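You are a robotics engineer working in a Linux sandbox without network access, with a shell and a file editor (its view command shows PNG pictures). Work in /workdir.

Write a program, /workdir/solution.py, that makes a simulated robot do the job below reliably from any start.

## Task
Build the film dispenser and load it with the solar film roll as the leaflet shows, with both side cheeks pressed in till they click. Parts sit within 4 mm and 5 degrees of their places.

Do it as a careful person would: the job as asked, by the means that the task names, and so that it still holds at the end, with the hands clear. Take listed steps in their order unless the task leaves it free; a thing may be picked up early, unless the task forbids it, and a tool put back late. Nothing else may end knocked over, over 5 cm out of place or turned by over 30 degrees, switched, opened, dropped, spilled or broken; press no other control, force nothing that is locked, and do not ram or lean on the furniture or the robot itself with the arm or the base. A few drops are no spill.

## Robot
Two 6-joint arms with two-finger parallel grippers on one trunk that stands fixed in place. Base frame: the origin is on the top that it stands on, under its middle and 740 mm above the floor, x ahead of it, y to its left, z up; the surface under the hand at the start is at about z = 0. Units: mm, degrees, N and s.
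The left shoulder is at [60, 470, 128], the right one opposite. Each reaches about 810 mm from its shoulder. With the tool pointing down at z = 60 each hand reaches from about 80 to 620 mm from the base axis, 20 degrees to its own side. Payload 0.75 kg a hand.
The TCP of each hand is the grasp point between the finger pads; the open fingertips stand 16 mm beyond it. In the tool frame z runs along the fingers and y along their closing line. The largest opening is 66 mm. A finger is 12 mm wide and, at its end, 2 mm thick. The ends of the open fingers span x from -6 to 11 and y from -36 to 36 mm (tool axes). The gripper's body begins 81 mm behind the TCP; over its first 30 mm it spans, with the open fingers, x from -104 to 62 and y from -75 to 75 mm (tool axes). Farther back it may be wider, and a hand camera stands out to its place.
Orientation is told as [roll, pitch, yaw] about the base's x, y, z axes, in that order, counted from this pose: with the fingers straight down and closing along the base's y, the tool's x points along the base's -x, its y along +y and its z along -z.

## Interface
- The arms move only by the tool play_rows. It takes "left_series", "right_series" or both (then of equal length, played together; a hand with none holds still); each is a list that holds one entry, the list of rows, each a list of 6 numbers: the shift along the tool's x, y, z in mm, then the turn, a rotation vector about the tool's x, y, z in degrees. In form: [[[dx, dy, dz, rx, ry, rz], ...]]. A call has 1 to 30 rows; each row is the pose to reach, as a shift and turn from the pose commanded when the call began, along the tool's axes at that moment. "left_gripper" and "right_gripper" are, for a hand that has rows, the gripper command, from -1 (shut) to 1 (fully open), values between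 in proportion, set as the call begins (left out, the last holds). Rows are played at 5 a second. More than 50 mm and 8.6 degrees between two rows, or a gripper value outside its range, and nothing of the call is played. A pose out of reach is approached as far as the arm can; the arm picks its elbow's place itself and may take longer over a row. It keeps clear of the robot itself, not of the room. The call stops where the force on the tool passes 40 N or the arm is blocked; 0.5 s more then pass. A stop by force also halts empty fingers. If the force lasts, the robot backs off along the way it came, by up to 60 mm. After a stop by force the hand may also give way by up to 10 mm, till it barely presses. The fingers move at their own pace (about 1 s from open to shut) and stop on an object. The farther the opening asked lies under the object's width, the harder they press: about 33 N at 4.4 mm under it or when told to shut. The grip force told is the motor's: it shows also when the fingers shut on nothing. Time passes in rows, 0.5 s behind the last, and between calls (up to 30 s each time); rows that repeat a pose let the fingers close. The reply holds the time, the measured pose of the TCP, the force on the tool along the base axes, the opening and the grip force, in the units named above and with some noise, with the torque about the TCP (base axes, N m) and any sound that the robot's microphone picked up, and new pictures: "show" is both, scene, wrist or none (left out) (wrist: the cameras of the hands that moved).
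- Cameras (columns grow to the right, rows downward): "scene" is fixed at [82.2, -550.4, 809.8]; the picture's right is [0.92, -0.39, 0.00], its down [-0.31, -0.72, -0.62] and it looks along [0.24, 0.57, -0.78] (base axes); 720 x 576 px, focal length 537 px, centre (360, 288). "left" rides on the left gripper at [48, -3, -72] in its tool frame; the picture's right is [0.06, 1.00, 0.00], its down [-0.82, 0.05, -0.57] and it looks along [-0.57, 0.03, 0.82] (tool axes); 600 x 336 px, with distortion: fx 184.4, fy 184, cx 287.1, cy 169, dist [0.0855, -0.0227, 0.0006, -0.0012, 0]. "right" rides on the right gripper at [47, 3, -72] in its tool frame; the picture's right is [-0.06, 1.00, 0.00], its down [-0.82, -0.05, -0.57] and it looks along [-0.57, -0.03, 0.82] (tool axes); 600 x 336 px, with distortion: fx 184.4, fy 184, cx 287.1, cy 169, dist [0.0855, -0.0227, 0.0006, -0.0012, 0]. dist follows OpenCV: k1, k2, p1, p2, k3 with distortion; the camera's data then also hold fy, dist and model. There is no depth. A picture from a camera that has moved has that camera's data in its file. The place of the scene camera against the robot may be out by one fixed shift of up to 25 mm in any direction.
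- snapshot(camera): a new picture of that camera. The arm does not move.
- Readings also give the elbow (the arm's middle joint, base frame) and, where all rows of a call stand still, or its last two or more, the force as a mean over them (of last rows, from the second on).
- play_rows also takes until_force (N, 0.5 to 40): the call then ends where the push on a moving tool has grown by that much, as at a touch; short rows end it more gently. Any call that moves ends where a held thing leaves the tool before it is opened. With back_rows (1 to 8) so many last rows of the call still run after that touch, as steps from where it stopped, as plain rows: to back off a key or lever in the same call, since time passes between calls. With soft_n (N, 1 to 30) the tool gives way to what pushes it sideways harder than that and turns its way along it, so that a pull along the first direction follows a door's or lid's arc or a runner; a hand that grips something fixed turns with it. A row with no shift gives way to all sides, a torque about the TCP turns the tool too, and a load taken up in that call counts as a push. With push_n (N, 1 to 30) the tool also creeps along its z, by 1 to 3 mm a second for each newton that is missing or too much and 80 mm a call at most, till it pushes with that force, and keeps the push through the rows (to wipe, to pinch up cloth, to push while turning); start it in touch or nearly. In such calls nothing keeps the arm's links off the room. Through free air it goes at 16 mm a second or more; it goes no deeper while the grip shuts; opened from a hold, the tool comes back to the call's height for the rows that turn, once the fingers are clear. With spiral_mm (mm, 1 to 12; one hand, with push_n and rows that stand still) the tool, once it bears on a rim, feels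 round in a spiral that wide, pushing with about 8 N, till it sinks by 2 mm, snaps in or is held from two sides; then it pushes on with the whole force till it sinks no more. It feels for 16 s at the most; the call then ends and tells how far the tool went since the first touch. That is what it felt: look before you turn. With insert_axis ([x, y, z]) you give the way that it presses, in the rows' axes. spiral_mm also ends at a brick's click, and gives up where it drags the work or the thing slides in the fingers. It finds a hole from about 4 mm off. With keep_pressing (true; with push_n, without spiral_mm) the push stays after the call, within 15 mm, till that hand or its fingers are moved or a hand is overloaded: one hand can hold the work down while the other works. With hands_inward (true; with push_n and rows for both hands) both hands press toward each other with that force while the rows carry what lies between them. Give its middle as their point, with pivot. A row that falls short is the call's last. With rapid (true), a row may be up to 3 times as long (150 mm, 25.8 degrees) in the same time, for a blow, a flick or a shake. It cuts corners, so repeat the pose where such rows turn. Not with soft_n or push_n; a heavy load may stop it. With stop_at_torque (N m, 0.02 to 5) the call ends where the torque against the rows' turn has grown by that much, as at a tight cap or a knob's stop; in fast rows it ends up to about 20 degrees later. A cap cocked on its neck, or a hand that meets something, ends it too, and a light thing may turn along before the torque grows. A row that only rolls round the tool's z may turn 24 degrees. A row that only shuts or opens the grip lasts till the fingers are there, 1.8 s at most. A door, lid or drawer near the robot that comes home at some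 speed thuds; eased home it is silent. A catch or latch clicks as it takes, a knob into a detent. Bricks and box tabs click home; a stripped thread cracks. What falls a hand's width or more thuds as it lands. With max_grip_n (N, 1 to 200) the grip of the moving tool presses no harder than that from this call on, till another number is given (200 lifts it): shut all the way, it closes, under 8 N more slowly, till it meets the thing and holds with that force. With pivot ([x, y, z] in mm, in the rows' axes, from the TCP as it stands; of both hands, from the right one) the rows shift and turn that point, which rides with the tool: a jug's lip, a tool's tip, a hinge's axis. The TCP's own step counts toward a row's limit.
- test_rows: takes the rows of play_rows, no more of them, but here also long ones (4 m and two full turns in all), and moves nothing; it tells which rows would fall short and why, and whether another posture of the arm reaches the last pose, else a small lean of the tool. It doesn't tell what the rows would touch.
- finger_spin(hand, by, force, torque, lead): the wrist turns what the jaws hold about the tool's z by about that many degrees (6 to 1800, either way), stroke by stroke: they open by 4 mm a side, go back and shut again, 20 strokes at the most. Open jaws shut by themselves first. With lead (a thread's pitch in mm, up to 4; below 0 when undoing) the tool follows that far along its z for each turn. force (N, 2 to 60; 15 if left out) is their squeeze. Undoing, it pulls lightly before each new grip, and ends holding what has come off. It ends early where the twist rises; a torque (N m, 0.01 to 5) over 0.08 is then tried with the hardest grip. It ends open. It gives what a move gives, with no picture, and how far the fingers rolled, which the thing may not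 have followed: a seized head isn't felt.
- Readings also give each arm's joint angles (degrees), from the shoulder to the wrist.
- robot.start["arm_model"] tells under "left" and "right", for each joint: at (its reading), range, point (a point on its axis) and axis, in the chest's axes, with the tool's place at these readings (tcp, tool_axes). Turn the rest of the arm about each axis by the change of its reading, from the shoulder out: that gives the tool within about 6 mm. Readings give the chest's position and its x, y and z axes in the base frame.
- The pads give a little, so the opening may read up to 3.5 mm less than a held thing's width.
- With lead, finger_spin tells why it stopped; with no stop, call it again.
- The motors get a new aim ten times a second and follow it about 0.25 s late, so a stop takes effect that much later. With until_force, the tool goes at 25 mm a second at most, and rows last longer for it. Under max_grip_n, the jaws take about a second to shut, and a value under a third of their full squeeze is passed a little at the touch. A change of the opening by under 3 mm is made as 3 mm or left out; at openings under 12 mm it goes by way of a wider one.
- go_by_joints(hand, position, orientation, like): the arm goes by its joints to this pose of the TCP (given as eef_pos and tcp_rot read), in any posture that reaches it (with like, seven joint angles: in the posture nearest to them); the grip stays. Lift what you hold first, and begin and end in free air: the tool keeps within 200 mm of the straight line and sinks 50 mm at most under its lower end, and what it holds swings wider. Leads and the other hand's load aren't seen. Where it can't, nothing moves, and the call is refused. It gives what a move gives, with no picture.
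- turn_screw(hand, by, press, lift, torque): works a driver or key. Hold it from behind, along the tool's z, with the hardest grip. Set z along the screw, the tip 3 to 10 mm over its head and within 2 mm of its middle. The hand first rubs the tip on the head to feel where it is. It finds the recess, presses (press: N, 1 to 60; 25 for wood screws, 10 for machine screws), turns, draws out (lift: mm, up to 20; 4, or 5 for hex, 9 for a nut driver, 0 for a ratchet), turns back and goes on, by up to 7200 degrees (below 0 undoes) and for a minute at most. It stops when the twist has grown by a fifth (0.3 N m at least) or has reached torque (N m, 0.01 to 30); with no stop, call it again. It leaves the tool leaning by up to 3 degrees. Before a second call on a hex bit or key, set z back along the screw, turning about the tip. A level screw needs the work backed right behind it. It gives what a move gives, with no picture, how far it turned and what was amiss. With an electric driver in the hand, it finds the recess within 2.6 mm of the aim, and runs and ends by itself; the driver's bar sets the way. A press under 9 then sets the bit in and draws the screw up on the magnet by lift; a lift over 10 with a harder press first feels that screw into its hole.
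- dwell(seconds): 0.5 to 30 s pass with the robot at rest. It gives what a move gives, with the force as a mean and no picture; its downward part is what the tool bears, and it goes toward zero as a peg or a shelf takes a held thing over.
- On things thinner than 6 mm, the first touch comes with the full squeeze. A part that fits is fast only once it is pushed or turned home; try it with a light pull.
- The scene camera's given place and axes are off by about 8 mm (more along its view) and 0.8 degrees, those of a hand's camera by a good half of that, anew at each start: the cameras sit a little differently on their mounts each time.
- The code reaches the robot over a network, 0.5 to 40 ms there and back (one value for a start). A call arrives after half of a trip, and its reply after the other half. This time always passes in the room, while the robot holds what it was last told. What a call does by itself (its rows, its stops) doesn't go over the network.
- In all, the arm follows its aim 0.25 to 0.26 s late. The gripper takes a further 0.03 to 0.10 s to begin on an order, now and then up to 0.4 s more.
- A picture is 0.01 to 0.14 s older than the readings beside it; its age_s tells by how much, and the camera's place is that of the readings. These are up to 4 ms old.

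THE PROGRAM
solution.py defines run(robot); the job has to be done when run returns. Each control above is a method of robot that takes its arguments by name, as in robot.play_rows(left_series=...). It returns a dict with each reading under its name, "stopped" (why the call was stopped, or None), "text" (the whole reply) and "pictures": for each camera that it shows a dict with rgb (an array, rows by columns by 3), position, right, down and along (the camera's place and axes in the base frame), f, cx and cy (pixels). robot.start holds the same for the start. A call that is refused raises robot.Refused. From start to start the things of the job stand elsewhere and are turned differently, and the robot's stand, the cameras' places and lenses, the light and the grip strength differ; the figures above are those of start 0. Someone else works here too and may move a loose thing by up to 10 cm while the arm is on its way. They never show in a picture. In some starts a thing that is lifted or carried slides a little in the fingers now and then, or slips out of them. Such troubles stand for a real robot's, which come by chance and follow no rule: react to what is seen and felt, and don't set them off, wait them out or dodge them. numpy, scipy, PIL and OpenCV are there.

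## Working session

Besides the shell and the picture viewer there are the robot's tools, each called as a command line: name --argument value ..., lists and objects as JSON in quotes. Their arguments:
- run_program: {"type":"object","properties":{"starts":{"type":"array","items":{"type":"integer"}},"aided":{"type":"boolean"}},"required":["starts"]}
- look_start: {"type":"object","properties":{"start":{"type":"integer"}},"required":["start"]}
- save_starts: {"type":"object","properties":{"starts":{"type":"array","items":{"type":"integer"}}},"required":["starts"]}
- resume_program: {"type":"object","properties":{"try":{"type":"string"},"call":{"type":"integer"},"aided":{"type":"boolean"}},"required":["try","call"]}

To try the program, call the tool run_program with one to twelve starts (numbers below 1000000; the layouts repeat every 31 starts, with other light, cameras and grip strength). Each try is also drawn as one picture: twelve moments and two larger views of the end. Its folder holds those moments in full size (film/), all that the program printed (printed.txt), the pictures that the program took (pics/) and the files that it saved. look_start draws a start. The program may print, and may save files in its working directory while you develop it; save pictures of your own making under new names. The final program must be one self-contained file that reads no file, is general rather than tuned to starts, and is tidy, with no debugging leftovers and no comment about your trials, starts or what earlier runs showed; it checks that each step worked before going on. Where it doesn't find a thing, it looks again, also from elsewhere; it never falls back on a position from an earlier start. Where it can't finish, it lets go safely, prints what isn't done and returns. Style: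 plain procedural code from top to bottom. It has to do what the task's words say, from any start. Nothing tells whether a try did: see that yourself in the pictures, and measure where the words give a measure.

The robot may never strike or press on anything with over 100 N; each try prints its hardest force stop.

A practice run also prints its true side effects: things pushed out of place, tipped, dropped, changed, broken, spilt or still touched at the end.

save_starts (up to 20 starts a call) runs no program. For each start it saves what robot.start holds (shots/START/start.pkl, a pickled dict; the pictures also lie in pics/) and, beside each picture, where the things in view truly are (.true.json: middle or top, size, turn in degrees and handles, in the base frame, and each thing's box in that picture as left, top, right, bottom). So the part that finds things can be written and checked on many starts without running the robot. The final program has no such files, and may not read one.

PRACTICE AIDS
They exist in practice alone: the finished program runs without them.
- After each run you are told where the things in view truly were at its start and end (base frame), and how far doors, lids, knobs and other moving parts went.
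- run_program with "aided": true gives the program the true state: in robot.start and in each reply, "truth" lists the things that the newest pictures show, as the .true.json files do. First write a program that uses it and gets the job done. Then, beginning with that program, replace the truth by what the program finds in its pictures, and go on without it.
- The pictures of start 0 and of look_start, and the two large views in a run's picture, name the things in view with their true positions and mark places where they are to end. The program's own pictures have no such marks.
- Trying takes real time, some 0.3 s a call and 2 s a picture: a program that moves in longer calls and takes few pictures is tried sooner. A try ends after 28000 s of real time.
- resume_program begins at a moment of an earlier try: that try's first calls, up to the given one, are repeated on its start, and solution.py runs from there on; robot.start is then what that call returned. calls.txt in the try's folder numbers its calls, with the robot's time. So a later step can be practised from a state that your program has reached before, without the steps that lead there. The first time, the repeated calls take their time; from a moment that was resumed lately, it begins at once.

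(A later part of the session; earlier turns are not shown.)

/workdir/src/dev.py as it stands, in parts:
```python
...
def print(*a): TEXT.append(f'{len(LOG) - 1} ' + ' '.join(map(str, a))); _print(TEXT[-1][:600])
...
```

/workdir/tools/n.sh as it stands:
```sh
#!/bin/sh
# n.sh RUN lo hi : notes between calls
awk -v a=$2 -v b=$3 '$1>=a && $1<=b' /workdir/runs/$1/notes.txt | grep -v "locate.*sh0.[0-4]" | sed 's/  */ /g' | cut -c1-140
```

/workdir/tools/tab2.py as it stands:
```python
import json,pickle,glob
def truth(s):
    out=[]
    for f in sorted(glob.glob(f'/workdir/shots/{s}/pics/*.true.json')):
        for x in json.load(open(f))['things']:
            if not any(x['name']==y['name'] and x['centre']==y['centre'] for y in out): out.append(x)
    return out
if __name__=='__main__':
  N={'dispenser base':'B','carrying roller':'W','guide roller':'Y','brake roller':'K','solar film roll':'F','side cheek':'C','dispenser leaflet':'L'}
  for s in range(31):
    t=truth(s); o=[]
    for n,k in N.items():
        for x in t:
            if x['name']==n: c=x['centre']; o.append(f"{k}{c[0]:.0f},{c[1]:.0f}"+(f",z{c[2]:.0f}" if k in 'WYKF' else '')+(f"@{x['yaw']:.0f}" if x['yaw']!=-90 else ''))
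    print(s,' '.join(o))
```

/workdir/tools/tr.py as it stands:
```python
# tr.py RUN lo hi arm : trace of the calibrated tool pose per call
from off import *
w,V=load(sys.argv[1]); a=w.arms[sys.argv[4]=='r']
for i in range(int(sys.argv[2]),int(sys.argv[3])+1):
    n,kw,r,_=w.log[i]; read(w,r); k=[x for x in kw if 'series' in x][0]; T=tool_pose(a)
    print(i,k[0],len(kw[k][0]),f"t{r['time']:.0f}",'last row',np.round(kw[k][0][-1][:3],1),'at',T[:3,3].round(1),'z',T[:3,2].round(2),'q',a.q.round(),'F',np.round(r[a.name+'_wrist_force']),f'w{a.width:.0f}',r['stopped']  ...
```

run_program --starts '[43,46,52,53,54,55,56,57,58,59,60,33]' --aided true

```text
start 43: the program ran to its end; ended at 1134 s after 449 calls; force stops 0; side effects: none; picture: runs/020_start43/film.png
truly, at the start (base frame, mm): dispenser base middle [260.0, -44.0, 12.0], turned -163.0 degrees; carrying roller middle [108.0, 220.0, 11.0], turned 150.0 degrees; guide roller middle [313.0, 300.0, 20.0], turned -90.0 degrees; brake roller middle [368.0, 300.0, 20.0], turned -90.0 degrees; carrying roller middle [552.0, 391.0, 11.0], turned -90.0 degrees; solar film roll middle [425.0, -446.0, 27.0], turned -6.0 degrees; side cheek middle [405.0, -275.0, 69.0], turned -90.0 degrees; side cheek middle [405.0, -345.0, 69.0], turned -90.0 degrees; dispenser leaflet middle [590.0, 17.0, 133.0], turned -84.0 degrees
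truly, at the end (base frame, mm): dispenser base middle [260.0, -44.0, 12.0], turned -163.0 degrees; carrying roller middle [269.0, -68.0, 43.0], turned 17.0 degrees; guide roller middle [244.0, 11.0, 43.0], turned 17.0 degrees; brake roller middle [261.0, -47.0, 111.0], turned 17.0 degrees; carrying roller middle [253.0, -26.0, 43.0], turned 17.0 degrees; solar film roll middle [260.0, -47.0, 73.0], turned -163.0 degrees; side cheek middle [139.0, -85.0, 69.0], turned 17.0 degrees; side cheek middle [383.0, -9.0, 69.0], turned -163.0 degrees; roller wax tub middle [650.0, 530.0, 45.0], turned -72.0 degrees; core plug box middle [660.0, -540.0, 26.0], turned -99.0 degrees
122 While fitting the side cheek: the right hand was stopped: stopped in row 10 (right hand): the held thing left the tool; the commanded pose is now the measured one.
369 While fitting the film roll: the film roll was not seen to sit in its seat.
396 While fitting the brake roller: the left hand was stopped: stopped in row 6 (left hand): the held thing left the tool; the commanded pose is now the measured one.
449 The dispenser is built and loaded.
449 calls 450 pictures 130 cpu 174 time 1134.3

start 46: the program ran to its end; ended at 950 s after 424 calls; force stops 1, the hardest at 40 N; side effects: none; picture: runs/020_start46/film.png
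truly, at the start (base frame, mm): dispenser base middle [298.0, -184.0, 12.0], turned -7.0 degrees; carrying roller middle [172.0, 144.0, 11.0], turned -78.0 degrees; guide roller middle [313.0, 200.0, 20.0], turned -90.0 degrees; brake roller middle [368.0, 200.0, 20.0], turned -90.0 degrees; carrying roller middle [491.0, 261.0, 11.0], turned -86.0 degrees; solar film roll middle [245.0, -430.0, 36.0], turned -90.0 degrees; side cheek middle [405.0, -375.0, 69.0], turned -90.0 degrees; side cheek middle [405.0, -445.0, 69.0], turned -90.0 degrees; dispenser leaflet middle [612.0, -120.0, 133.0], turned -90.0 degrees
truly, at the end (base frame, mm): dispenser base middle [298.0, -184.0, 12.0], turned -7.0 degrees; carrying roller middle [297.0, -204.0, 43.0], turned 173.0 degrees; guide roller middle [290.0, -241.0, 43.0], turned 173.0 degrees; brake roller middle [299.0, -182.0, 111.0], turned 173.0 degrees; carrying roller middle [302.0, -159.0, 43.0], turned -7.0 degrees; solar film roll middle [301.0, -182.0, 73.0], turned 173.0 degrees; side cheek middle [171.0, -166.0, 69.0], turned -7.0 degrees; side cheek middle [425.0, -197.0, 69.0], turned -7.0 degrees; roller wax tub middle [650.0, 430.0, 45.0], turned -72.0 degrees; core plug box middle [660.0, -640.0, 26.0], turned -99.0 degrees
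390 While fitting the brake roller: the right hand was stopped: stopped in row 5 (right hand): the force on the tool passed its limit at 40 N (the readings are from after the stop); the commanded pose is now the measured one.
424 The dispenser is built and loaded.
424 calls 425 pictures 123 cpu 138 time 949.8

start 52: the program ran to its end; ended at 1133 s after 494 calls; force stops 0; side effects: none; picture: runs/020_start52/film.png
truly, at the start (base frame, mm): dispenser base middle [255.0, -68.0, 12.0], turned 11.0 degrees; carrying roller middle [120.0, 231.0, 11.0], turned -91.0 degrees; guide roller middle [487.0, 142.0, 11.0], turned -92.0 degrees; brake roller middle [368.0, 300.0, 20.0], turned -90.0 degrees; carrying roller middle [423.0, 300.0, 20.0], turned -90.0 degrees; solar film roll middle [151.0, -294.0, 33.0], turned -41.0 degrees; side cheek middle [405.0, -275.0, 69.0], turned -90.0 degrees; side cheek middle [405.0, -345.0, 69.0], turned -90.0 degrees; dispenser leaflet middle [614.0, -36.0, 133.0], turned -91.0 degrees
truly, at the end (base frame, mm): dispenser base middle [255.0, -68.0, 12.0], turned 11.0 degrees; carrying roller middle [251.0, -43.0, 43.0], turned 11.0 degrees; guide roller middle [267.0, -123.0, 43.0], turned -169.0 degrees; brake roller middle [253.0, -66.0, 111.0], turned -169.0 degrees; carrying roller middle [258.0, -88.0, 43.0], turned -169.0 degrees; solar film roll middle [254.0, -65.0, 73.0], turned -169.0 degrees; side cheek middle [380.0, -42.0, 69.0], turned -169.0 degrees; side cheek middle [128.0, -89.0, 69.0], turned -169.0 degrees; roller wax tub middle [650.0, 530.0, 45.0], turned -72.0 degrees; core plug box middle [660.0, -540.0, 26.0], turned -99.0 degrees
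299 While fitting the guide roller: the right hand has no clear way.
420 While fitting the brake roller: the brake roller was not seen to sit in its seat.
446 While fitting the brake roller: the right hand was stopped: stopped in row 6 (right hand): the held thing left the tool; the commanded pose is now the measured one.
494 The dispenser is built and loaded.
494 calls 495 pictures 150 cpu 150 time 1133.0

start 53: the program ran to its end; ended at 1124 s after 460 calls; force stops 0; side effects: none; picture: runs/020_start53/film.png
truly, at the start (base frame, mm): dispenser base middle [256.0, -196.0, 12.0], turned -173.0 degrees; carrying roller middle [129.0, 153.0, 11.0], turned 99.0 degrees; guide roller middle [313.0, 200.0, 20.0], turned -90.0 degrees; brake roller middle [368.0, 200.0, 20.0], turned -90.0 degrees; carrying roller middle [423.0, 200.0, 20.0], turned -90.0 degrees; solar film roll middle [292.0, -586.0, 27.0], turned 179.0 degrees; side cheek middle [405.0, -375.0, 69.0], turned -90.0 degrees; side cheek middle [405.0, -445.0, 69.0], turned -90.0 degrees; dispenser leaflet middle [606.0, -159.0, 133.0], turned -86.0 degrees
truly, at the end (base frame, mm): dispenser base middle [256.0, -196.0, 12.0], turned -173.0 degrees; carrying roller middle [261.0, -221.0, 43.0], turned 7.0 degrees; guide roller middle [249.0, -139.0, 43.0], turned 7.0 degrees; brake roller middle [258.0, -198.0, 111.0], turned 6.0 degrees; carrying roller middle [254.0, -176.0, 43.0], turned 7.0 degrees; solar film roll middle [259.0, -198.0, 73.0], turned 7.0 degrees; side cheek middle [129.0, -213.0, 69.0], turned 7.0 degrees; side cheek middle [383.0, -184.0, 69.0], turned -173.0 degrees; roller wax tub middle [650.0, 430.0, 45.0], turned -72.0 degrees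; core plug box middle [660.0, -640.0, 26.0], turned -99.0 degrees; dispenser leaflet middle [606.0, -159.0, 133.0], turned -86.0 degrees
220 While fitting the carrying roller: the left hand was stopped: stopped in row 9 (left hand): the held thing left the tool; the commanded pose is now the measured one.
369 While fitting the brake roller: the right hand was stopped: stopped in row 10 (right hand): the held thing left the tool; the commanded pose is now the measured one.
403 While fitting the brake roller: the brake roller cannot be made out in the hand.
406 While fitting the brake roller: the right hand was stopped: stopped in row 7 (right hand): the held thing left the tool; the commanded pose is now the measured one.
460 The dispenser is built and loaded.
460 calls 461 pictures 128 cpu 137 time 1123.7

start 54: the program ran to its end; ended at 1161 s after 493 calls; force stops 0; side effects: none; picture: runs/020_start54/film.png
truly, at the start (base frame, mm): dispenser base middle [308.0, 116.0, 12.0], turned -85.0 degrees; carrying roller middle [12.0, 200.0, 11.0], turned -40.0 degrees; guide roller middle [263.0, 450.0, 20.0], turned -90.0 degrees; brake roller middle [318.0, 450.0, 20.0], turned -90.0 degrees; carrying roller middle [487.0, 508.0, 11.0], turned 95.0 degrees; solar film roll middle [195.0, -180.0, 36.0], turned -90.0 degrees; side cheek middle [355.0, -125.0, 69.0], turned -90.0 degrees; side cheek middle [355.0, -195.0, 69.0], turned -90.0 degrees; dispenser leaflet middle [557.0, 139.0, 133.0], turned -91.0 degrees; roller wax tub middle [600.0, 680.0, 45.0], turned -72.0 degrees
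truly, at the end (base frame, mm): dispenser base middle [308.0, 116.0, 12.0], turned -85.0 degrees; carrying roller middle [333.0, 117.0, 43.0], turned 95.0 degrees; guide roller middle [251.0, 112.0, 43.0], turned 95.0 degrees; brake roller middle [310.0, 115.0, 112.0], turned 96.0 degrees; carrying roller middle [289.0, 114.0, 43.0], turned -85.0 degrees; solar film roll middle [311.0, 116.0, 74.0], turned -85.0 degrees; side cheek middle [299.0, 243.0, 69.0], turned -85.0 degrees; side cheek middle [322.0, -12.0, 69.0], turned -85.0 degrees; core plug box middle [610.0, -390.0, 26.0], turned -99.0 degrees; roller wax tub middle [600.0, 680.0, 45.0], turned -72.0 degrees; dispenser leaflet middle [557.0, 139.0, 133.0], turned -91.0 degrees
279 While fitting the guide roller: the left hand was stopped: stopped in row 6 (left hand): the held thing left the tool; the commanded pose is now the measured one.
306 While fitting the guide roller: the left hand was stopped: stopped in row 18 (left hand): the held thing left the tool; the commanded pose is now the measured one.
406 While fitting the film roll: something is in the way of the right hand.
493 The dispenser is built and loaded.
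493 calls 494 pictures 142 cpu 217 time 1161.3

start 55: the program ran to its end; ended at 858 s after 358 calls; force stops 0; side effects: none; picture: runs/020_start55/film.png
truly, at the start (base frame, mm): dispenser base middle [402.0, -114.0, 12.0], turned 108.0 degrees; carrying roller middle [308.0, 250.0, 20.0], turned -90.0 degrees; guide roller middle [363.0, 250.0, 20.0], turned -90.0 degrees; brake roller middle [126.0, 146.0, 11.0], turned 110.0 degrees; carrying roller middle [473.0, 250.0, 20.0], turned -90.0 degrees; solar film roll middle [115.0, -302.0, 27.0], turned -19.0 degrees; side cheek middle [455.0, -325.0, 69.0], turned -90.0 degrees; side cheek middle [455.0, -395.0, 69.0], turned -90.0 degrees; dispenser leaflet middle [661.0, -137.0, 133.0], turned -91.0 degrees
truly, at the end (base frame, mm): dispenser base middle [402.0, -114.0, 12.0], turned 108.0 degrees; carrying roller middle [378.0, -121.0, 43.0], turned -72.0 degrees; guide roller middle [457.0, -98.0, 43.0], turned -72.0 degrees; brake roller middle [399.0, -116.0, 111.0], turned 108.0 degrees; carrying roller middle [421.0, -108.0, 43.0], turned -72.0 degrees; solar film roll middle [400.0, -115.0, 73.0], turned -72.0 degrees; side cheek middle [360.0, 7.0, 69.0], turned -72.0 degrees; side cheek middle [439.0, -237.0, 69.0], turned -72.0 degrees; roller wax tub middle [700.0, 480.0, 45.0], turned -72.0 degrees
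211 While fitting the carrying roller: something is in the way of the left hand.
358 The dispenser is built and loaded.
358 calls 359 pictures 106 cpu 121 time 857.9

start 56: the program ran to its end; ended at 1036 s after 428 calls; force stops 0; side effects: none; picture: runs/020_start56/film.png
truly, at the start (base frame, mm): dispenser base middle [317.0, -20.0, 12.0], turned -90.0 degrees; carrying roller middle [156.0, 283.0, 16.0], turned -13.0 degrees; guide roller middle [148.0, 79.0, 11.0], turned -71.0 degrees; brake roller middle [368.0, 300.0, 20.0], turned -90.0 degrees; carrying roller middle [462.0, 218.0, 11.0], turned 82.0 degrees; solar film roll middle [152.0, -192.0, 27.0], turned -179.0 degrees; side cheek middle [405.0, -275.0, 69.0], turned -90.0 degrees; side cheek middle [405.0, -345.0, 69.0], turned -90.0 degrees; dispenser leaflet middle [618.0, -22.0, 133.0], turned -87.0 degrees
truly, at the end (base frame, mm): dispenser base middle [317.0, -20.0, 12.0], turned -90.0 degrees; carrying roller middle [298.0, -22.0, 43.0], turned 90.0 degrees; guide roller middle [261.0, -20.0, 43.0], turned -90.0 degrees; brake roller middle [319.0, -20.0, 111.0], turned 90.0 degrees; carrying roller middle [343.0, -19.0, 43.0], turned -90.0 degrees; solar film roll middle [320.0, -19.0, 74.0], turned -90.0 degrees; side cheek middle [320.0, -148.0, 69.0], turned 90.0 degrees; side cheek middle [320.0, 108.0, 69.0], turned -90.0 degrees; roller wax tub middle [650.0, 530.0, 45.0], turned -72.0 degrees; core plug box middle [660.0, -540.0, 26.0], turned -99.0 degrees
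280 While fitting the film roll: the film roll is not where it was.
295 While fitting the film roll: the film roll is not where it was.
311 While fitting the film roll: the film roll is not where it was.
325 While fitting the film roll: the film roll is not where it was.
428 The dispenser is built and loaded.
428 calls 429 pictures 126 cpu 134 time 1036.5

start 57: the program ran to its end; ended at 1051 s after 450 calls; force stops 0; side effects: none; picture: runs/020_start57/film.png
truly, at the start (base frame, mm): dispenser base middle [326.0, -50.0, 12.0], turned 4.0 degrees; carrying roller middle [61.0, 205.0, 11.0], turned 48.0 degrees; guide roller middle [313.0, 300.0, 20.0], turned -90.0 degrees; brake roller middle [368.0, 300.0, 20.0], turned -90.0 degrees; carrying roller middle [493.0, 352.0, 11.0], turned 105.0 degrees; solar film roll middle [432.0, -439.0, 27.0], turned 7.0 degrees; side cheek middle [405.0, -275.0, 69.0], turned -90.0 degrees; side cheek middle [405.0, -345.0, 69.0], turned -90.0 degrees; dispenser leaflet middle [613.0, -25.0, 133.0], turned -90.0 degrees
truly, at the end (base frame, mm): dispenser base middle [326.0, -50.0, 12.0], turned 4.0 degrees; carrying roller middle [326.0, -26.0, 43.0], turned 4.0 degrees; guide roller middle [332.0, -107.0, 43.0], turned -176.0 degrees; brake roller middle [327.0, -48.0, 112.0], turned -176.0 degrees; carrying roller middle [328.0, -70.0, 43.0], turned 4.0 degrees; solar film roll middle [328.0, -48.0, 74.0], turned 4.0 degrees; side cheek middle [198.0, -57.0, 69.0], turned -176.0 degrees; side cheek middle [454.0, -39.0, 69.0], turned -176.0 degrees; roller wax tub middle [650.0, 530.0, 45.0], turned -72.0 degrees; core plug box middle [660.0, -540.0, 26.0], turned -99.0 degrees
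303 While fitting the guide roller: the guide roller was not seen to sit in its seat.
356 While fitting the film roll: the film roll is not where it was.
450 The dispenser is built and loaded.
450 calls 451 pictures 137 cpu 173 time 1051.4

start 58: the program ran to its end; ended at 1143 s after 501 calls; force stops 0; side effects: none; picture: runs/020_start58/film.png
truly, at the start (base frame, mm): dispenser base middle [327.0, -70.0, 12.0], turned 34.0 degrees; carrying roller middle [158.0, 247.0, 11.0], turned 62.0 degrees; guide roller middle [363.0, 250.0, 20.0], turned -90.0 degrees; brake roller middle [418.0, 250.0, 20.0], turned -90.0 degrees; carrying roller middle [564.0, 284.0, 16.0], turned -131.0 degrees; solar film roll middle [295.0, -380.0, 36.0], turned -90.0 degrees; side cheek middle [455.0, -325.0, 69.0], turned -90.0 degrees; side cheek middle [455.0, -395.0, 69.0], turned -90.0 degrees; dispenser leaflet middle [656.0, -83.0, 133.0], turned -86.0 degrees
truly, at the end (base frame, mm): dispenser base middle [327.0, -70.0, 12.0], turned 34.0 degrees; carrying roller middle [314.0, -49.0, 43.0], turned -146.0 degrees; guide roller middle [360.0, -118.0, 43.0], turned -146.0 degrees; brake roller middle [327.0, -68.0, 111.0], turned 34.0 degrees; carrying roller middle [339.0, -87.0, 43.0], turned -146.0 degrees; solar film roll middle [327.0, -67.0, 73.0], turned -146.0 degrees; side cheek middle [219.0, -139.0, 69.0], turned 34.0 degrees; side cheek middle [432.0, 3.0, 69.0], turned 34.0 degrees; roller wax tub middle [700.0, 480.0, 45.0], turned -72.0 degrees
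166 While fitting the carrying roller: the carrying roller is not where it was.
424 While fitting the brake roller: the left hand was stopped: stopped in row 7 (left hand): the held thing left the tool; the commanded pose is now the measured one.
501 The dispenser is built and loaded.
501 calls 502 pictures 148 cpu 156 time 1143.1

start 59: the program ran to its end; ended at 920 s after 394 calls; force stops 0; side effects: none; picture: runs/020_start59/film.png
truly, at the start (base frame, mm): dispenser base middle [351.0, -106.0, 12.0], turned -88.0 degrees; carrying roller middle [308.0, 250.0, 20.0], turned -90.0 degrees; guide roller middle [185.0, 287.0, 11.0], turned -105.0 degrees; brake roller middle [418.0, 250.0, 20.0], turned -90.0 degrees; carrying roller middle [532.0, 282.0, 16.0], turned -63.0 degrees; solar film roll middle [153.0, -265.0, 27.0], turned 35.0 degrees; side cheek middle [455.0, -325.0, 69.0], turned -90.0 degrees; side cheek middle [455.0, -395.0, 69.0], turned -90.0 degrees; dispenser leaflet middle [667.0, -87.0, 133.0], turned -91.0 degrees
truly, at the end (base frame, mm): dispenser base middle [351.0, -106.0, 12.0], turned -88.0 degrees; carrying roller middle [376.0, -106.0, 43.0], turned 92.0 degrees; guide roller middle [293.0, -107.0, 43.0], turned 92.0 degrees; brake roller middle [352.0, -105.0, 111.0], turned -88.0 degrees; carrying roller middle [330.0, -107.0, 43.0], turned -88.0 degrees; solar film roll middle [353.0, -105.0, 73.0], turned 92.0 degrees; side cheek middle [348.0, 22.0, 69.0], turned -88.0 degrees; side cheek middle [358.0, -233.0, 69.0], turned 92.0 degrees; roller wax tub middle [700.0, 480.0, 45.0], turned -72.0 degrees
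394 The dispenser is built and loaded.
394 calls 395 pictures 117 cpu 166 time 920.0

start 60: the program ran to its end; ended at 909 s after 401 calls; force stops 0; side effects: none; picture: runs/020_start60/film.png
truly, at the start (base frame, mm): dispenser base middle [322.0, -70.0, 12.0], turned -87.0 degrees; carrying roller middle [180.0, 265.0, 11.0], turned 87.0 degrees; guide roller middle [492.0, -60.0, 11.0], turned -94.0 degrees; brake roller middle [418.0, 250.0, 20.0], turned -90.0 degrees; carrying roller middle [473.0, 250.0, 20.0], turned -90.0 degrees; solar film roll middle [295.0, -380.0, 36.0], turned -90.0 degrees; side cheek middle [455.0, -325.0, 69.0], turned -90.0 degrees; side cheek middle [455.0, -395.0, 69.0], turned -90.0 degrees; dispenser leaflet middle [663.0, -48.0, 133.0], turned -89.0 degrees
truly, at the end (base frame, mm): dispenser base middle [322.0, -70.0, 12.0], turned -87.0 degrees; carrying roller middle [303.0, -72.0, 43.0], turned 93.0 degrees; guide roller middle [265.0, -73.0, 43.0], turned -87.0 degrees; brake roller middle [324.0, -68.0, 111.0], turned 93.0 degrees; carrying roller middle [347.0, -69.0, 43.0], turned 93.0 degrees; solar film roll middle [325.0, -73.0, 74.0], turned -87.0 degrees; side cheek middle [318.0, 58.0, 69.0], turned -87.0 degrees; side cheek middle [332.0, -198.0, 69.0], turned 93.0 degrees; roller wax tub middle [700.0, 480.0, 45.0], turned -72.0 degrees
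401 The dispenser is built and loaded.
401 calls 402 pictures 119 cpu 140 time 909.0

start 33: the program ran to its end; ended at 1041 s after 466 calls; force stops 0; side effects: none; picture: runs/020_start33/film.png
truly, at the start (base frame, mm): dispenser base middle [334.0, -65.0, 12.0], turned 20.0 degrees; carrying roller middle [146.0, 220.0, 11.0], turned -58.0 degrees; guide roller middle [363.0, 250.0, 20.0], turned -90.0 degrees; brake roller middle [418.0, 250.0, 20.0], turned -90.0 degrees; carrying roller middle [473.0, 250.0, 20.0], turned -90.0 degrees; solar film roll middle [295.0, -380.0, 36.0], turned -90.0 degrees; side cheek middle [455.0, -325.0, 69.0], turned -90.0 degrees; side cheek middle [455.0, -395.0, 69.0], turned -90.0 degrees; dispenser leaflet middle [654.0, -83.0, 133.0], turned -88.0 degrees
truly, at the end (base frame, mm): dispenser base middle [334.0, -65.0, 12.0], turned 20.0 degrees; carrying roller middle [328.0, -42.0, 43.0], turned 20.0 degrees; guide roller middle [354.0, -119.0, 43.0], turned 20.0 degrees; brake roller middle [334.0, -63.0, 112.0], turned 20.0 degrees; carrying roller middle [341.0, -84.0, 43.0], turned -160.0 degrees; solar film roll middle [334.0, -63.0, 74.0], turned -160.0 degrees; side cheek middle [213.0, -106.0, 69.0], turned -160.0 degrees; side cheek middle [454.0, -20.0, 69.0], turned -160.0 degrees; roller wax tub middle [700.0, 480.0, 45.0], turned -72.0 degrees
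306 While fitting the guide roller: the guide roller was not seen to sit in its seat.
466 The dispenser is built and loaded.
466 calls 467 pictures 140 cpu 139 time 1041.1
```

```bash
cd /workdir/tools; python3 - <<'E'
import sys; sys.path.insert(0,'.')
from tab2 import truth
for t in truth(0): print(t['name'],t['size'],end='; ')
E
echo; ./py tr.py 020_start46 388 392 r; for a in "43 362 369" "52 412 420" "57 296 303" "33 299 306"; do set -- $a; echo "-- $1"; ./n.sh 020_start$1 $2 $3 | cut -c1-110; done; ./n.sh 020_start56 268 345 | cut -c1-110
```

```text
dispenser base [300.0, 185.0, 23.0]; carrying roller [276.0, 22.0, 22.0]; guide roller [276.0, 22.0, 22.0]; brake roller [276.0, 22.0, 22.0]; carrying roller [276.0, 22.0, 22.0]; solar film roll [238.0, 54.0, 54.0]; side cheek [10.0, 150.0, 120.0]; side cheek [10.0, 150.0, 120.0]; dispenser leaflet [420.0, 193.0, 265.0]; 
388 r 7 t865 last row [-0.  0. -0.] at [362.2 154.9  31.8] z [ 0.08  0.65 -0.76] q [ 60.  55.  48.  23.  41. -45.] F [-4. -8. -0.] w21 
389 r 11 t868 last row [-50.5  -2.3 -54.1] at [361.7 152.7  89.6] z [ 0.07  0.63 -0.77] q [ 60.  52.  42.  19.  50. -40.] F [ 4.  7. -3.] w21 
390 r 22 t869 last row [ 196.1  109.2 -282.9] at [351.1 130.2  63.6] z [ 0.03  0.54 -0.84] q [ 60.  51.  46.  17.  55. -35.] F [-5. -7. -2.] w21 stopped in row 5 (right hand): the force on the tool passed its limit at 40 N (the readings are from after the stop); the commanded pose is now the measured one
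391 r 10 t872 last row [-37.    4.  -53.4] at [352.2 132.6 123.6] z [ 0.03  0.54 -0.84] q [ 60.  52.  33.  16.  66. -31.] F [ 7. 11. -0.] w21 
392 r 19 t877 last row [ 165.7  -83.4 -296.8] at [ 426.5 -184.1  269.1] z [ 0.13  0.23 -0.96] q [ 35.  12.  68.   6.  86. -31.] F [8. 6. 1.] w21 
-- 43
 364 in 0.1 -0.7 1.1 
 369 part 0.6 -0.0 -1.1 0.0 -0.6 -0.3 n124 b0 sh0.73 sup0.62 sd 1.1 0.1 0.8
 369 base -0.0 -0.0 -0.0 0.0 0.0 0.0 n413 b0 sh0.86 sup0.85 sd 0.4 0.1 0.3
 369 seated -1.4 0.5 -2.5 -0.1 -2.8 -0.5
369 While fitting the film roll: the film roll was not seen to sit in its seat.
-- 52
 413 part -0.1 -0.0 0.1 -0.0 0.0 0.0 n151 b0 sh0.81 sup0.91 sd 0.9 0.1 0.5
 413 base -0.1 -0.0 -0.0 -0.1 0.0 -0.0 n377 b0 sh0.74 sup0.74 sd 0.9 0.1 0.5
 413 miss 1.1 -0.3 2.2 -0.2 -0.1 0.0
 415 in 0.8 -0.8 12.9 
 420 part 0.3 0.0 0.2 -0.0 -0.1 0.0 n170 b0 sh0.78 sup0.77 sd 0.7 0.2 0.5
 420 base 0.2 -0.0 -0.0 -0.1 0.0 0.0 n457 b0 sh0.75 sup0.74 sd 0.5 0.2 0.4
 420 seated 1.6 -0.7 12.6 0.3 -6.7 0.2
420 While fitting the brake roller: the brake roller was not seen to sit in its seat.
-- 57
 296 part 0.1 -0.0 -0.0 0.0 0.0 -0.0 n149 b0 sh0.93 sup0.74 sd 0.8 0.1 0.4
 296 base 0.1 0.0 0.0 -0.0 0.0 -0.0 n429 b0 sh0.80 sup0.82 sd 0.7 0.1 0.2
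 296 miss 1.2 0.3 1.8 0.2 -0.0 -0.1
 298 in 2.1 -0.1 13.0 
 303 part 0.4 0.0 0.2 -0.0 -0.0 -0.0 n147 b0 sh1.00 sup1.00 sd 0.7 0.2 0.6
 303 base 0.1 -0.0 0.1 -0.0 -0.0 0.0 n550 b0 sh0.79 sup0.71 sd 0.5 0.1 0.3
 303 seated 2.8 0.3 13.7 0.0 -5.5 -0.2
303 While fitting the guide roller: the guide roller was not seen to sit in its seat.
-- 33
 299 part -0.0 0.2 -1.1 0.0 -0.1 0.0 n153 b0 sh0.87 sup0.70 sd 0.8 0.1 0.4
 299 base 0.0 -0.0 0.1 -0.0 0.0 -0.0 n393 b0 sh0.75 sup0.73 sd 0.7 0.1 0.3
 299 miss 0.5 -0.3 -0.3 0.3 -0.2 0.1
 301 in 2.1 0.8 12.1 
 306 part 0.4 0.0 0.1 -0.0 -0.0 -0.0 n157 b0 sh0.97 sup0.91 sd 0.6 0.1 0.5
 306 base 0.1 -0.0 0.1 -0.0 0.0 0.0 n531 b0 sh0.78 sup0.75 sd 0.5 0.1 0.3
 306 seated 2.6 0.3 13.0 0.1 -5.4 -0.3
306 While fitting the guide roller: the guide roller was not seen to sit in its seat.
 268 in -0.4 -0.5 1.2 
 273 part 0.3 -0.0 0.0 0.0 0.1 0.0 n179 b0 sh1.00 sup1.00 sd 0.8 0.1 0.6
 273 base 0.1 -0.0 0.0 -0.0 0.0 0.0 n586 b1 sh0.80 sup0.79 sd 0.4 0.1 0.2
 273 seated -0.3 0.0 0.4 0.0 0.3 0.1
 277 PLAN film roll right 0 lean/slide/roll 0 0 0 
 280 above -2.1 0.5 0.4 -0.0 -0.7 -0.7 n105 b0 sh0.81 sup0.81 sd 1.9 0.1 1.0
280 While fitting the film roll: the film roll is not where it was.
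 291 locate film roll 148.6 -192.1 29.6 0.0 -0.1 0.7 n283 b0 sh0.88 sup0.85 sd 0.8 0.8 1.0
 291 locate film roll 148.5 -192.1 29.5 0.0 -0.2 0.7 n284 b0 sh0.89 sup0.87 sd 0.8 0.8 1.0
 292 PLAN film roll right 21 lean/slide/roll 10 0 0 
 295 above -3.5 -0.3 -0.9 -0.0 -0.5 -0.3 n101 b0 sh0.84 sup0.83 sd 2.0 0.1 1.0
295 While fitting the film roll: the film roll is not where it was.
 303 locate film roll 148.1 -192.1 28.3 -0.0 0.8 0.9 n304 b0 sh0.96 sup0.95 sd 0.8 0.7 1.0
 303 locate film roll 148.1 -192.1 28.3 -0.0 0.8 0.8 n305 b0 sh0.96 sup0.96 sd 0.8 0.7 1.0
 305 PLAN film roll right 36 lean/slide/roll 0 0 0 
 308 above 1.5 -0.2 -0.4 0.0 -0.3 -0.1 n92 b0 sh0.70 sup0.71 sd 2.0 0.1 1.0
 311 above -3.6 -0.4 0.5 0.0 -0.9 -0.3 n99 b0 sh0.79 sup0.78 sd 2.0 0.1 0.7
311 While fitting the film roll: the film roll is not where it was.
 321 locate film roll 305.7 -188.7 24.8 -0.0 0.2 1.5 n94 b52 sh0.50 sup0.06 sd 1.8 1.0 3.8
 321 locate film roll 148.2 -192.2 28.6 -0.0 0.2 0.8 n330 b0 sh0.96 sup0.96 sd 0.9 0.7 0.9
 321 locate film roll 148.3 -192.2 28.6 0.0 0.3 0.8 n330 b0 sh0.96 sup0.96 sd 0.9 0.7 0.9
 322 PLAN film roll right 56 lean/slide/roll 20 0 0 
 325 above -2.8 0.1 -0.0 -0.0 -0.6 -0.5 n99 b0 sh0.87 sup0.86 sd 2.3 0.1 0.9
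325 While fitting the film roll: the film roll is not where it was.
 335 locate film roll 148.1 -191.7 28.9 -0.0 0.2 0.9 n295 b0 sh0.88 sup0.86 sd 0.7 0.7 0.9
 335 locate film roll 148.1 -191.7 28.9 0.0 0.2 0.9 n296 b0 sh0.89 sup0.86 sd 0.7 0.7 0.9
 336 PLAN film roll right 71 lean/slide/roll 10 0 0 
 339 above -2.5 -0.7 -0.3 -0.0 -0.7 -0.5 n103 b0 sh0.85 sup0.84 sd 2.1 0.1 0.9
 342 above 0.0 0.0 0.0 0.0 0.0 0.0 n0 b0.0 sh0.00 sup0.00 sd 5.0 8.0 2.0
 345 above 0.0 0.0 0.0 0.0 0.0 0.0 n0 b0.0 sh0.00 sup0.00 sd 5.0 8.0 2.0
```

```bash
cd /workdir; ls; wc -l src/*.py; cat src/7_job.py
```

```text
build.sh
keep_014.py
pics
runs
shots
sol.py
solution.py
src
start0
tools
view
   64 src/1_geometry.py
  141 src/2_shapes.py
   94 src/3_arm.py
  357 src/4_vision.py
  228 src/5_motion.py
  243 src/6_survey.py
  274 src/7_job.py
   84 src/9_run.py
   44 src/dev.py
   19 src/x_drop.py
   23 src/x_probe.py
 1571 total
# ---------------------------------------------------------------- choosing how to hold a part

BACK_OFF = 70  # from a part, before it is taken and after it is let go


def toppled(kind, pose):
    return not kind.round and pose[Z, Z] < 0.75


def is_spare(kind, seat):
    return any(seat is spare for spare in kind.spares)


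def backed_off(kind, pose, distance):
    """A rod is approached along the z of its frame, which may be rolled; a cheek straight from above."""
    return pose @ shift(0, 0, distance) if kind.round else shift(0, 0, distance) @ pose


def stance(world, arm, part, pose, grip, rise, width, roll_cost):
    """The easiest way for an arm to hold a part at a pose, and to raise it or to leave it there."""
    rolls = np.arange(-48, 49, 6) if part.kind.round else [0]
    flips, rolls = np.array(list(product((0, 180), rolls))).T
    turns = turn(Z, flips) @ turn(X, rolls)
    tools = pose @ turns @ inv(grip)
    postures = joints_for(arm, np.array([tools, shift(0, 0, rise / 2) @ tools, shift(0, 0, rise) @ tools,
                                         *[backed_off(part.kind, pose @ turns, BACK_OFF * k) @ inv(grip)
                                           for k in (0.4, 1)]]))
    room = joint_room(postures).min(0)
    fits = np.flatnonzero((room > 0) & (abs(postures - postures[0]).max((0, 2)) < 60))
    if not len(fits):
        return None
    floor = min(0, pose[Z, 3] - part.kind.width / 2) - 2
    gaps = clearance(world, arm, postures[:, fits], part, width, floor, loaded=False).min(0)
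    costs = roll_cost * abs(rolls[fits]) + 2 * np.maximum(9 - room[fits], 0) + 8 * np.maximum(4 - gaps, 0)
    costs[gaps < -2] = np.inf
    best = fits[costs.argmin()]
    return Record(turn=turns[best], postures=postures[:, best], cost=costs.min()) if costs.min() < np.inf else None


def approach_width(kind):
    return min(OPEN, kind.width + 12)


def release_width(kind):
    return min(OPEN, kind.width + 8)


def stance_at_seat(world, arm, part, seat, grip):
    return stance(world, arm, part, world.base.pose @ seat, grip, part.kind.gates[0], release_width(part.kind), 0.7)


def plan_carry(world, part, source, seat):
    """The arm and the grip that serve best both at the source and at the seat."""
    kind, best = part.kind, Record(cost=np.inf)
    pinch, grips = kind.pinch, [(0.7 * abs(lean) + 0.8 * max(-lean, 0) + 0.5 * abs(along), lean, along)
                                for lean, along in product(range(-20, kind.lean + 1, 5), kind.slides)]
    if toppled(kind, source):  # the fingertips alone can hold it, and not firmly enough for pressing it in
        pinch, grips = 12, [(abs(lean - 72), lean, 0) for lean in range(55, 126, 5) if is_spare(kind, seat)]
    for (cost, lean, along), arm in product(sorted(grips), world.arms):
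        if cost > best.cost:
            break
        cost += sum(14 * (along == old.along) + 8 * (abs(lean - old.lean) < 8)
                    for old in part.failed_plans if old.arm is arm)
        grip = inv(shift(along, 0, 0) @ turn(Y, 180 - lean) @ shift(0, 0, -pinch))
        take = stance(world, arm, part, source, grip, BACK_OFF, approach_width(kind), 2.0)
        leave = take and stance_at_seat(world, arm, part, seat, grip)
        if leave and cost + take.cost + leave.cost < best.cost:
            best = Record(arm=arm, part=part, seat=seat, lean=lean, along=along, grip=grip, take=take,
                          cost=cost + take.cost + leave.cost)
    return best


def plans_for(world, part, seat):
    """The direct carry, and unless that is easy, those by way of a spare place on the base."""
    plans = [plan_carry(world, part, part.pose, seat)]
    if plans[0].cost > part.kind.detour + 20:
        for spare in part.kind.spares:
            onward = plan_carry(world, part, world.base.pose @ spare, seat).cost
            if toppled(part.kind, spare):  # the last resort is to lay it down in some other way
                onward = world.random.uniform(300, 400)
            plans.append(plan_carry(world, part, part.pose, spare))
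            plans[-1].cost += part.kind.detour + onward
    if norm((part.pose - world.base.pose)[:2, 3]) < 150:  # what lies on the base is in the way, so it goes first
        for plan in plans:
            plan.cost -= 1000
    return plans


def choose_plan(world, kind, seat):
    parts = [part for part in world.parts if part.kind is kind and part.pose is not None]
    plans = [plan for part in parts for plan in plans_for(world, part, seat)]
    plan = min(plans, key=lambda plan: plan.cost)
    if plan.cost == np.inf:
        for part in parts:
            lose(part)
        raise Trouble(f'no hand can bring the {kind.name} to its seat')
    return plan


# ---------------------------------------------------------------- taking a part

def holds(arm, kind):
    return abs(arm.width - kind.width + 2) < 4.5


def apart(part, pose, other):
    """How far the part would stick out of one pose if it lay at the other."""
    here, there = (apply(each, part.kind.balls[:, :3]) for each in (pose, other))
    return norm(here[:, None] - there, axis=2).min(1).max()


def check_place(world, arm, part):
    """Corrects the pose of a part that is about to be taken, as far as the hand's camera shows it."""
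    views, others = [look(world, arm)], scenery(world, part)
    spread = (2, 8, 8, 2, 1.5, 1.5) if toppled(part.kind, part.pose) else part.kind.spread_at_rest
    found, = fit(views, [guess(part.shape, part.pose, spread)], others, (24, 16, 10, 6, 3, 3), views[0])
    report('above', found)
    if (found.blank > 0.25 * found.count + 5 or apart(part, found.pose, part.pose) > 22
            or part.kind.round and slid_by(views, found, others)):
        raise Trouble(f'the {part.kind.name} is not where it was')
    if found.count >= 25 and found.share > 0.45:
        part.pose = found.pose


def take(world, plan):
    arm, part, kind = plan.arm, plan.part, plan.part.kind

    def over_part(height):
        return backed_off(kind, part.pose @ plan.take.turn, height) @ inv(plan.grip)

    part.failed_plans.append(plan)
    travel(world, arm, plan.take.postures[-1])
    try:
        settle(world, arm, over_part(BACK_OFF), 2)
        check_place(world, arm, part)
        set_fingers(world, arm, approach_width(kind))
        settle(world, arm, over_part(42), 1.2)
        check_place(world, arm, part)
        approach(world, arm, over_part(0), 8.5)
        check_place(world, arm, part)
        set_fingers(world, arm, 0)
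        note('shut', arm.width, unstep(plan.grip @ inv(part.pose @ plan.take.turn) @ tool_pose(arm)))
        if not holds(arm, kind):
            raise Trouble(f'the fingers missed the {kind.name}')
    except Trouble:
        lose(part)
        raise
    part.failed_plans.pop()
    offset = unstep(inv(plan.grip) @ inv(tool_pose(arm)) @ part.pose @ plan.take.turn) * (1, 0, 1, 0, 1, 0)
    arm.load, arm.grip, arm.source, part.shape = part, plan.grip @ step(offset), tool_pose(arm), kind.shape
    arm.goal, arm.setbacks = plan.seat, 0
    slide(world, arm, shift(0, 0, BACK_OFF) @ tool_pose(arm), 10)


def let_go(world, arm):
    part, arm.load = arm.load, None
    set_fingers(world, arm, release_width(part.kind))
    slide(world, arm, backed_off(part.kind, part.pose, BACK_OFF) @ inv(arm.grip), 10)
    set_fingers(world, arm, OPEN)


def put_back(world, arm):
    """Lays the held part down where it was taken from."""
    part = arm.load
    travel(world, arm, joints_for(arm, shift(0, 0, BACK_OFF) @ arm.source))
    with suppress(Trouble):
        approach(world, arm, arm.source)
    let_go(world, arm)
    lose(part)


# ---------------------------------------------------------------- putting a part into its seat

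def sight(world, arm, part, pose, spread):
    """Both hands look at a part and the base. Gives their poses as this arm would have to reach for them."""
    views = [look(world, each) for each in (arm, other_arm(world, arm))]
    found, base = firm_fit(world, views, [guess(part.shape, pose, spread),
                                          guess(world.base.shape, world.base.pose, BASE_SPREAD)],
                           scenery(world, part, world.base))
    report('part', found)
    report('base', base)
    if not borne_out(base):
        lose(world.base)
        raise Trouble('the base is not where it was')
    world.base.pose = flat(base.pose)
    return found, base.pose


def line_up(world, arm, seat, way, height, spread, slack):
    """Brings the held part to a height over its seat. Gives the tool's pose for the seat itself."""
    part = arm.load
    for _ in range(4):
        found, base = sight(world, arm, part, part.pose, spread)
        if not borne_out(found):
            raise Trouble(f'the {part.kind.name} cannot be made out in the hand')
        arm.grip = inv(tool_pose(arm)) @ found.pose
        over = base @ shift(0, 0, height) @ seat @ way
        miss = unstep(inv(over) @ found.pose)
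        note('miss', miss)
        faults = [*miss[:2], miss[5], norm(miss[3 + part.kind.round:5])]
        if norm(np.divide(faults, part.kind.play)) < slack and abs(miss[Z]) < 3 * slack:
            break
        settle(world, arm, over @ inv(arm.grip), 0.4, 8)
    return base @ seat @ way @ inv(arm.grip)


def enter_channel(world, arm, home):
    """The channel is hardly longer than the cheek. So one corner goes in first and finds the end wall."""
    def tool_for(along, over_wall, tilt):
        corner = shift(0, -75, -CHEEK_FOOT)
        cheek = shift(0, along, END_WALL_TOP - PLATE_TOP + over_wall) @ corner @ turn(X, tilt) @ inv(corner)
        return home @ arm.grip @ cheek @ inv(arm.grip)

    settle(world, arm, tool_for(3, 6, 4), 0.7, 6)
    note('enter', unstep(inv(tool_for(3, 6, 4) @ arm.grip) @ tool_pose(arm) @ arm.grip))
    for pose in tool_for(3, -7, 4), tool_for(-2.5, -7, 4), tool_for(-2.5, -7, 0), shift(0, 0, -1) @ home:
        approach(world, arm, pose)
        note('enter', unstep(inv(pose @ arm.grip) @ tool_pose(arm) @ arm.grip))


def press_home(world, arm, home):
    """Presses a cheek down, harder and harder, until it clicks."""
    q = joints_for(arm, home)
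    middle, half = friction_band(arm, q)
    for force in (6, 12, 18, 24, 30, 35):
        if 'snap' not in world.heard:
            give = give_under(arm, q, (0, 0, -force))
            aim = q - arm.errors[:6] + middle + give + np.clip(give, -half, half)
            play(world, arm, [*np.linspace(arm.aim, aim, 4)[1:], aim, aim, aim])
            note('press', force, unstep(inv(home @ arm.grip) @ tool_pose(arm) @ arm.grip), world.heard)
    play(world, arm, list(np.linspace(arm.aim, at_rest(arm), 5)[1:]))
    if 'snap' not in world.heard:
        raise Trouble('the side cheek did not click')
    arm.load.clicked = True


def put_in(world, arm, seat):
    part, kind = arm.load, arm.load.kind
    leave = stance_at_seat(world, arm, part, seat, arm.grip)
    if not leave:
        raise Trouble(f'the {arm.name} hand cannot bring the {kind.name} to its seat')
    travel(world, arm, leave.postures[2])
    arm.claims = list(leave.postures)
    targets = [guess(kind.shape, world.base.pose @ shift(0, 0, gate) @ seat, kind.spread_in_hand) for gate in kind.gates]
    look_at(world, other_arm(world, arm), targets + [guess(world.base.shape, world.base.pose, BASE_SPREAD)],
            scenery(world, part, world.base))
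    arm.claims = []
    home = line_up(world, arm, seat, leave.turn, kind.gates[0], kind.spread_in_hand, 1.8)
    approach(world, arm, shift(0, 0, kind.gates[1]) @ home)
    home = line_up(world, arm, seat, leave.turn, kind.gates[1], (2, *kind.spread_in_hand[1:]), 1)
    world.heard = ''
    if kind.round:  # a pin that sticks in the very mouth of its notch rolls in when the fingers open
        approach(world, arm, shift(0, 0, 14) @ home)
        approach(world, arm, shift(0, 0, -1) @ home, 17)
        note('in', (tool_pose(arm) - home)[:3, 3], world.heard)
    elif is_spare(kind, seat):
        approach(world, arm, shift(0, 0, -3) @ home)
    else:
        enter_channel(world, arm, home)
        press_home(world, arm, home)
    let_go(world, arm)
    lose(part)
    found, base = sight(world, arm, part, world.base.pose @ seat, (1.5, 4, 4, ROUND if kind.round else 2, 2, 2))
    note('seated', unstep(inv(base @ seat) @ found.pose))
    part.pose = world.base.pose @ inv(base) @ found.pose
    if not borne_out(found) or not sits_in(world, part, seat):
        lose(part)
        raise Trouble(f'the {kind.name} was not seen to sit in its seat')


def sits_in(world, part, seat):
    return apart(part, part.pose, world.base.pose @ seat) < 7
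```

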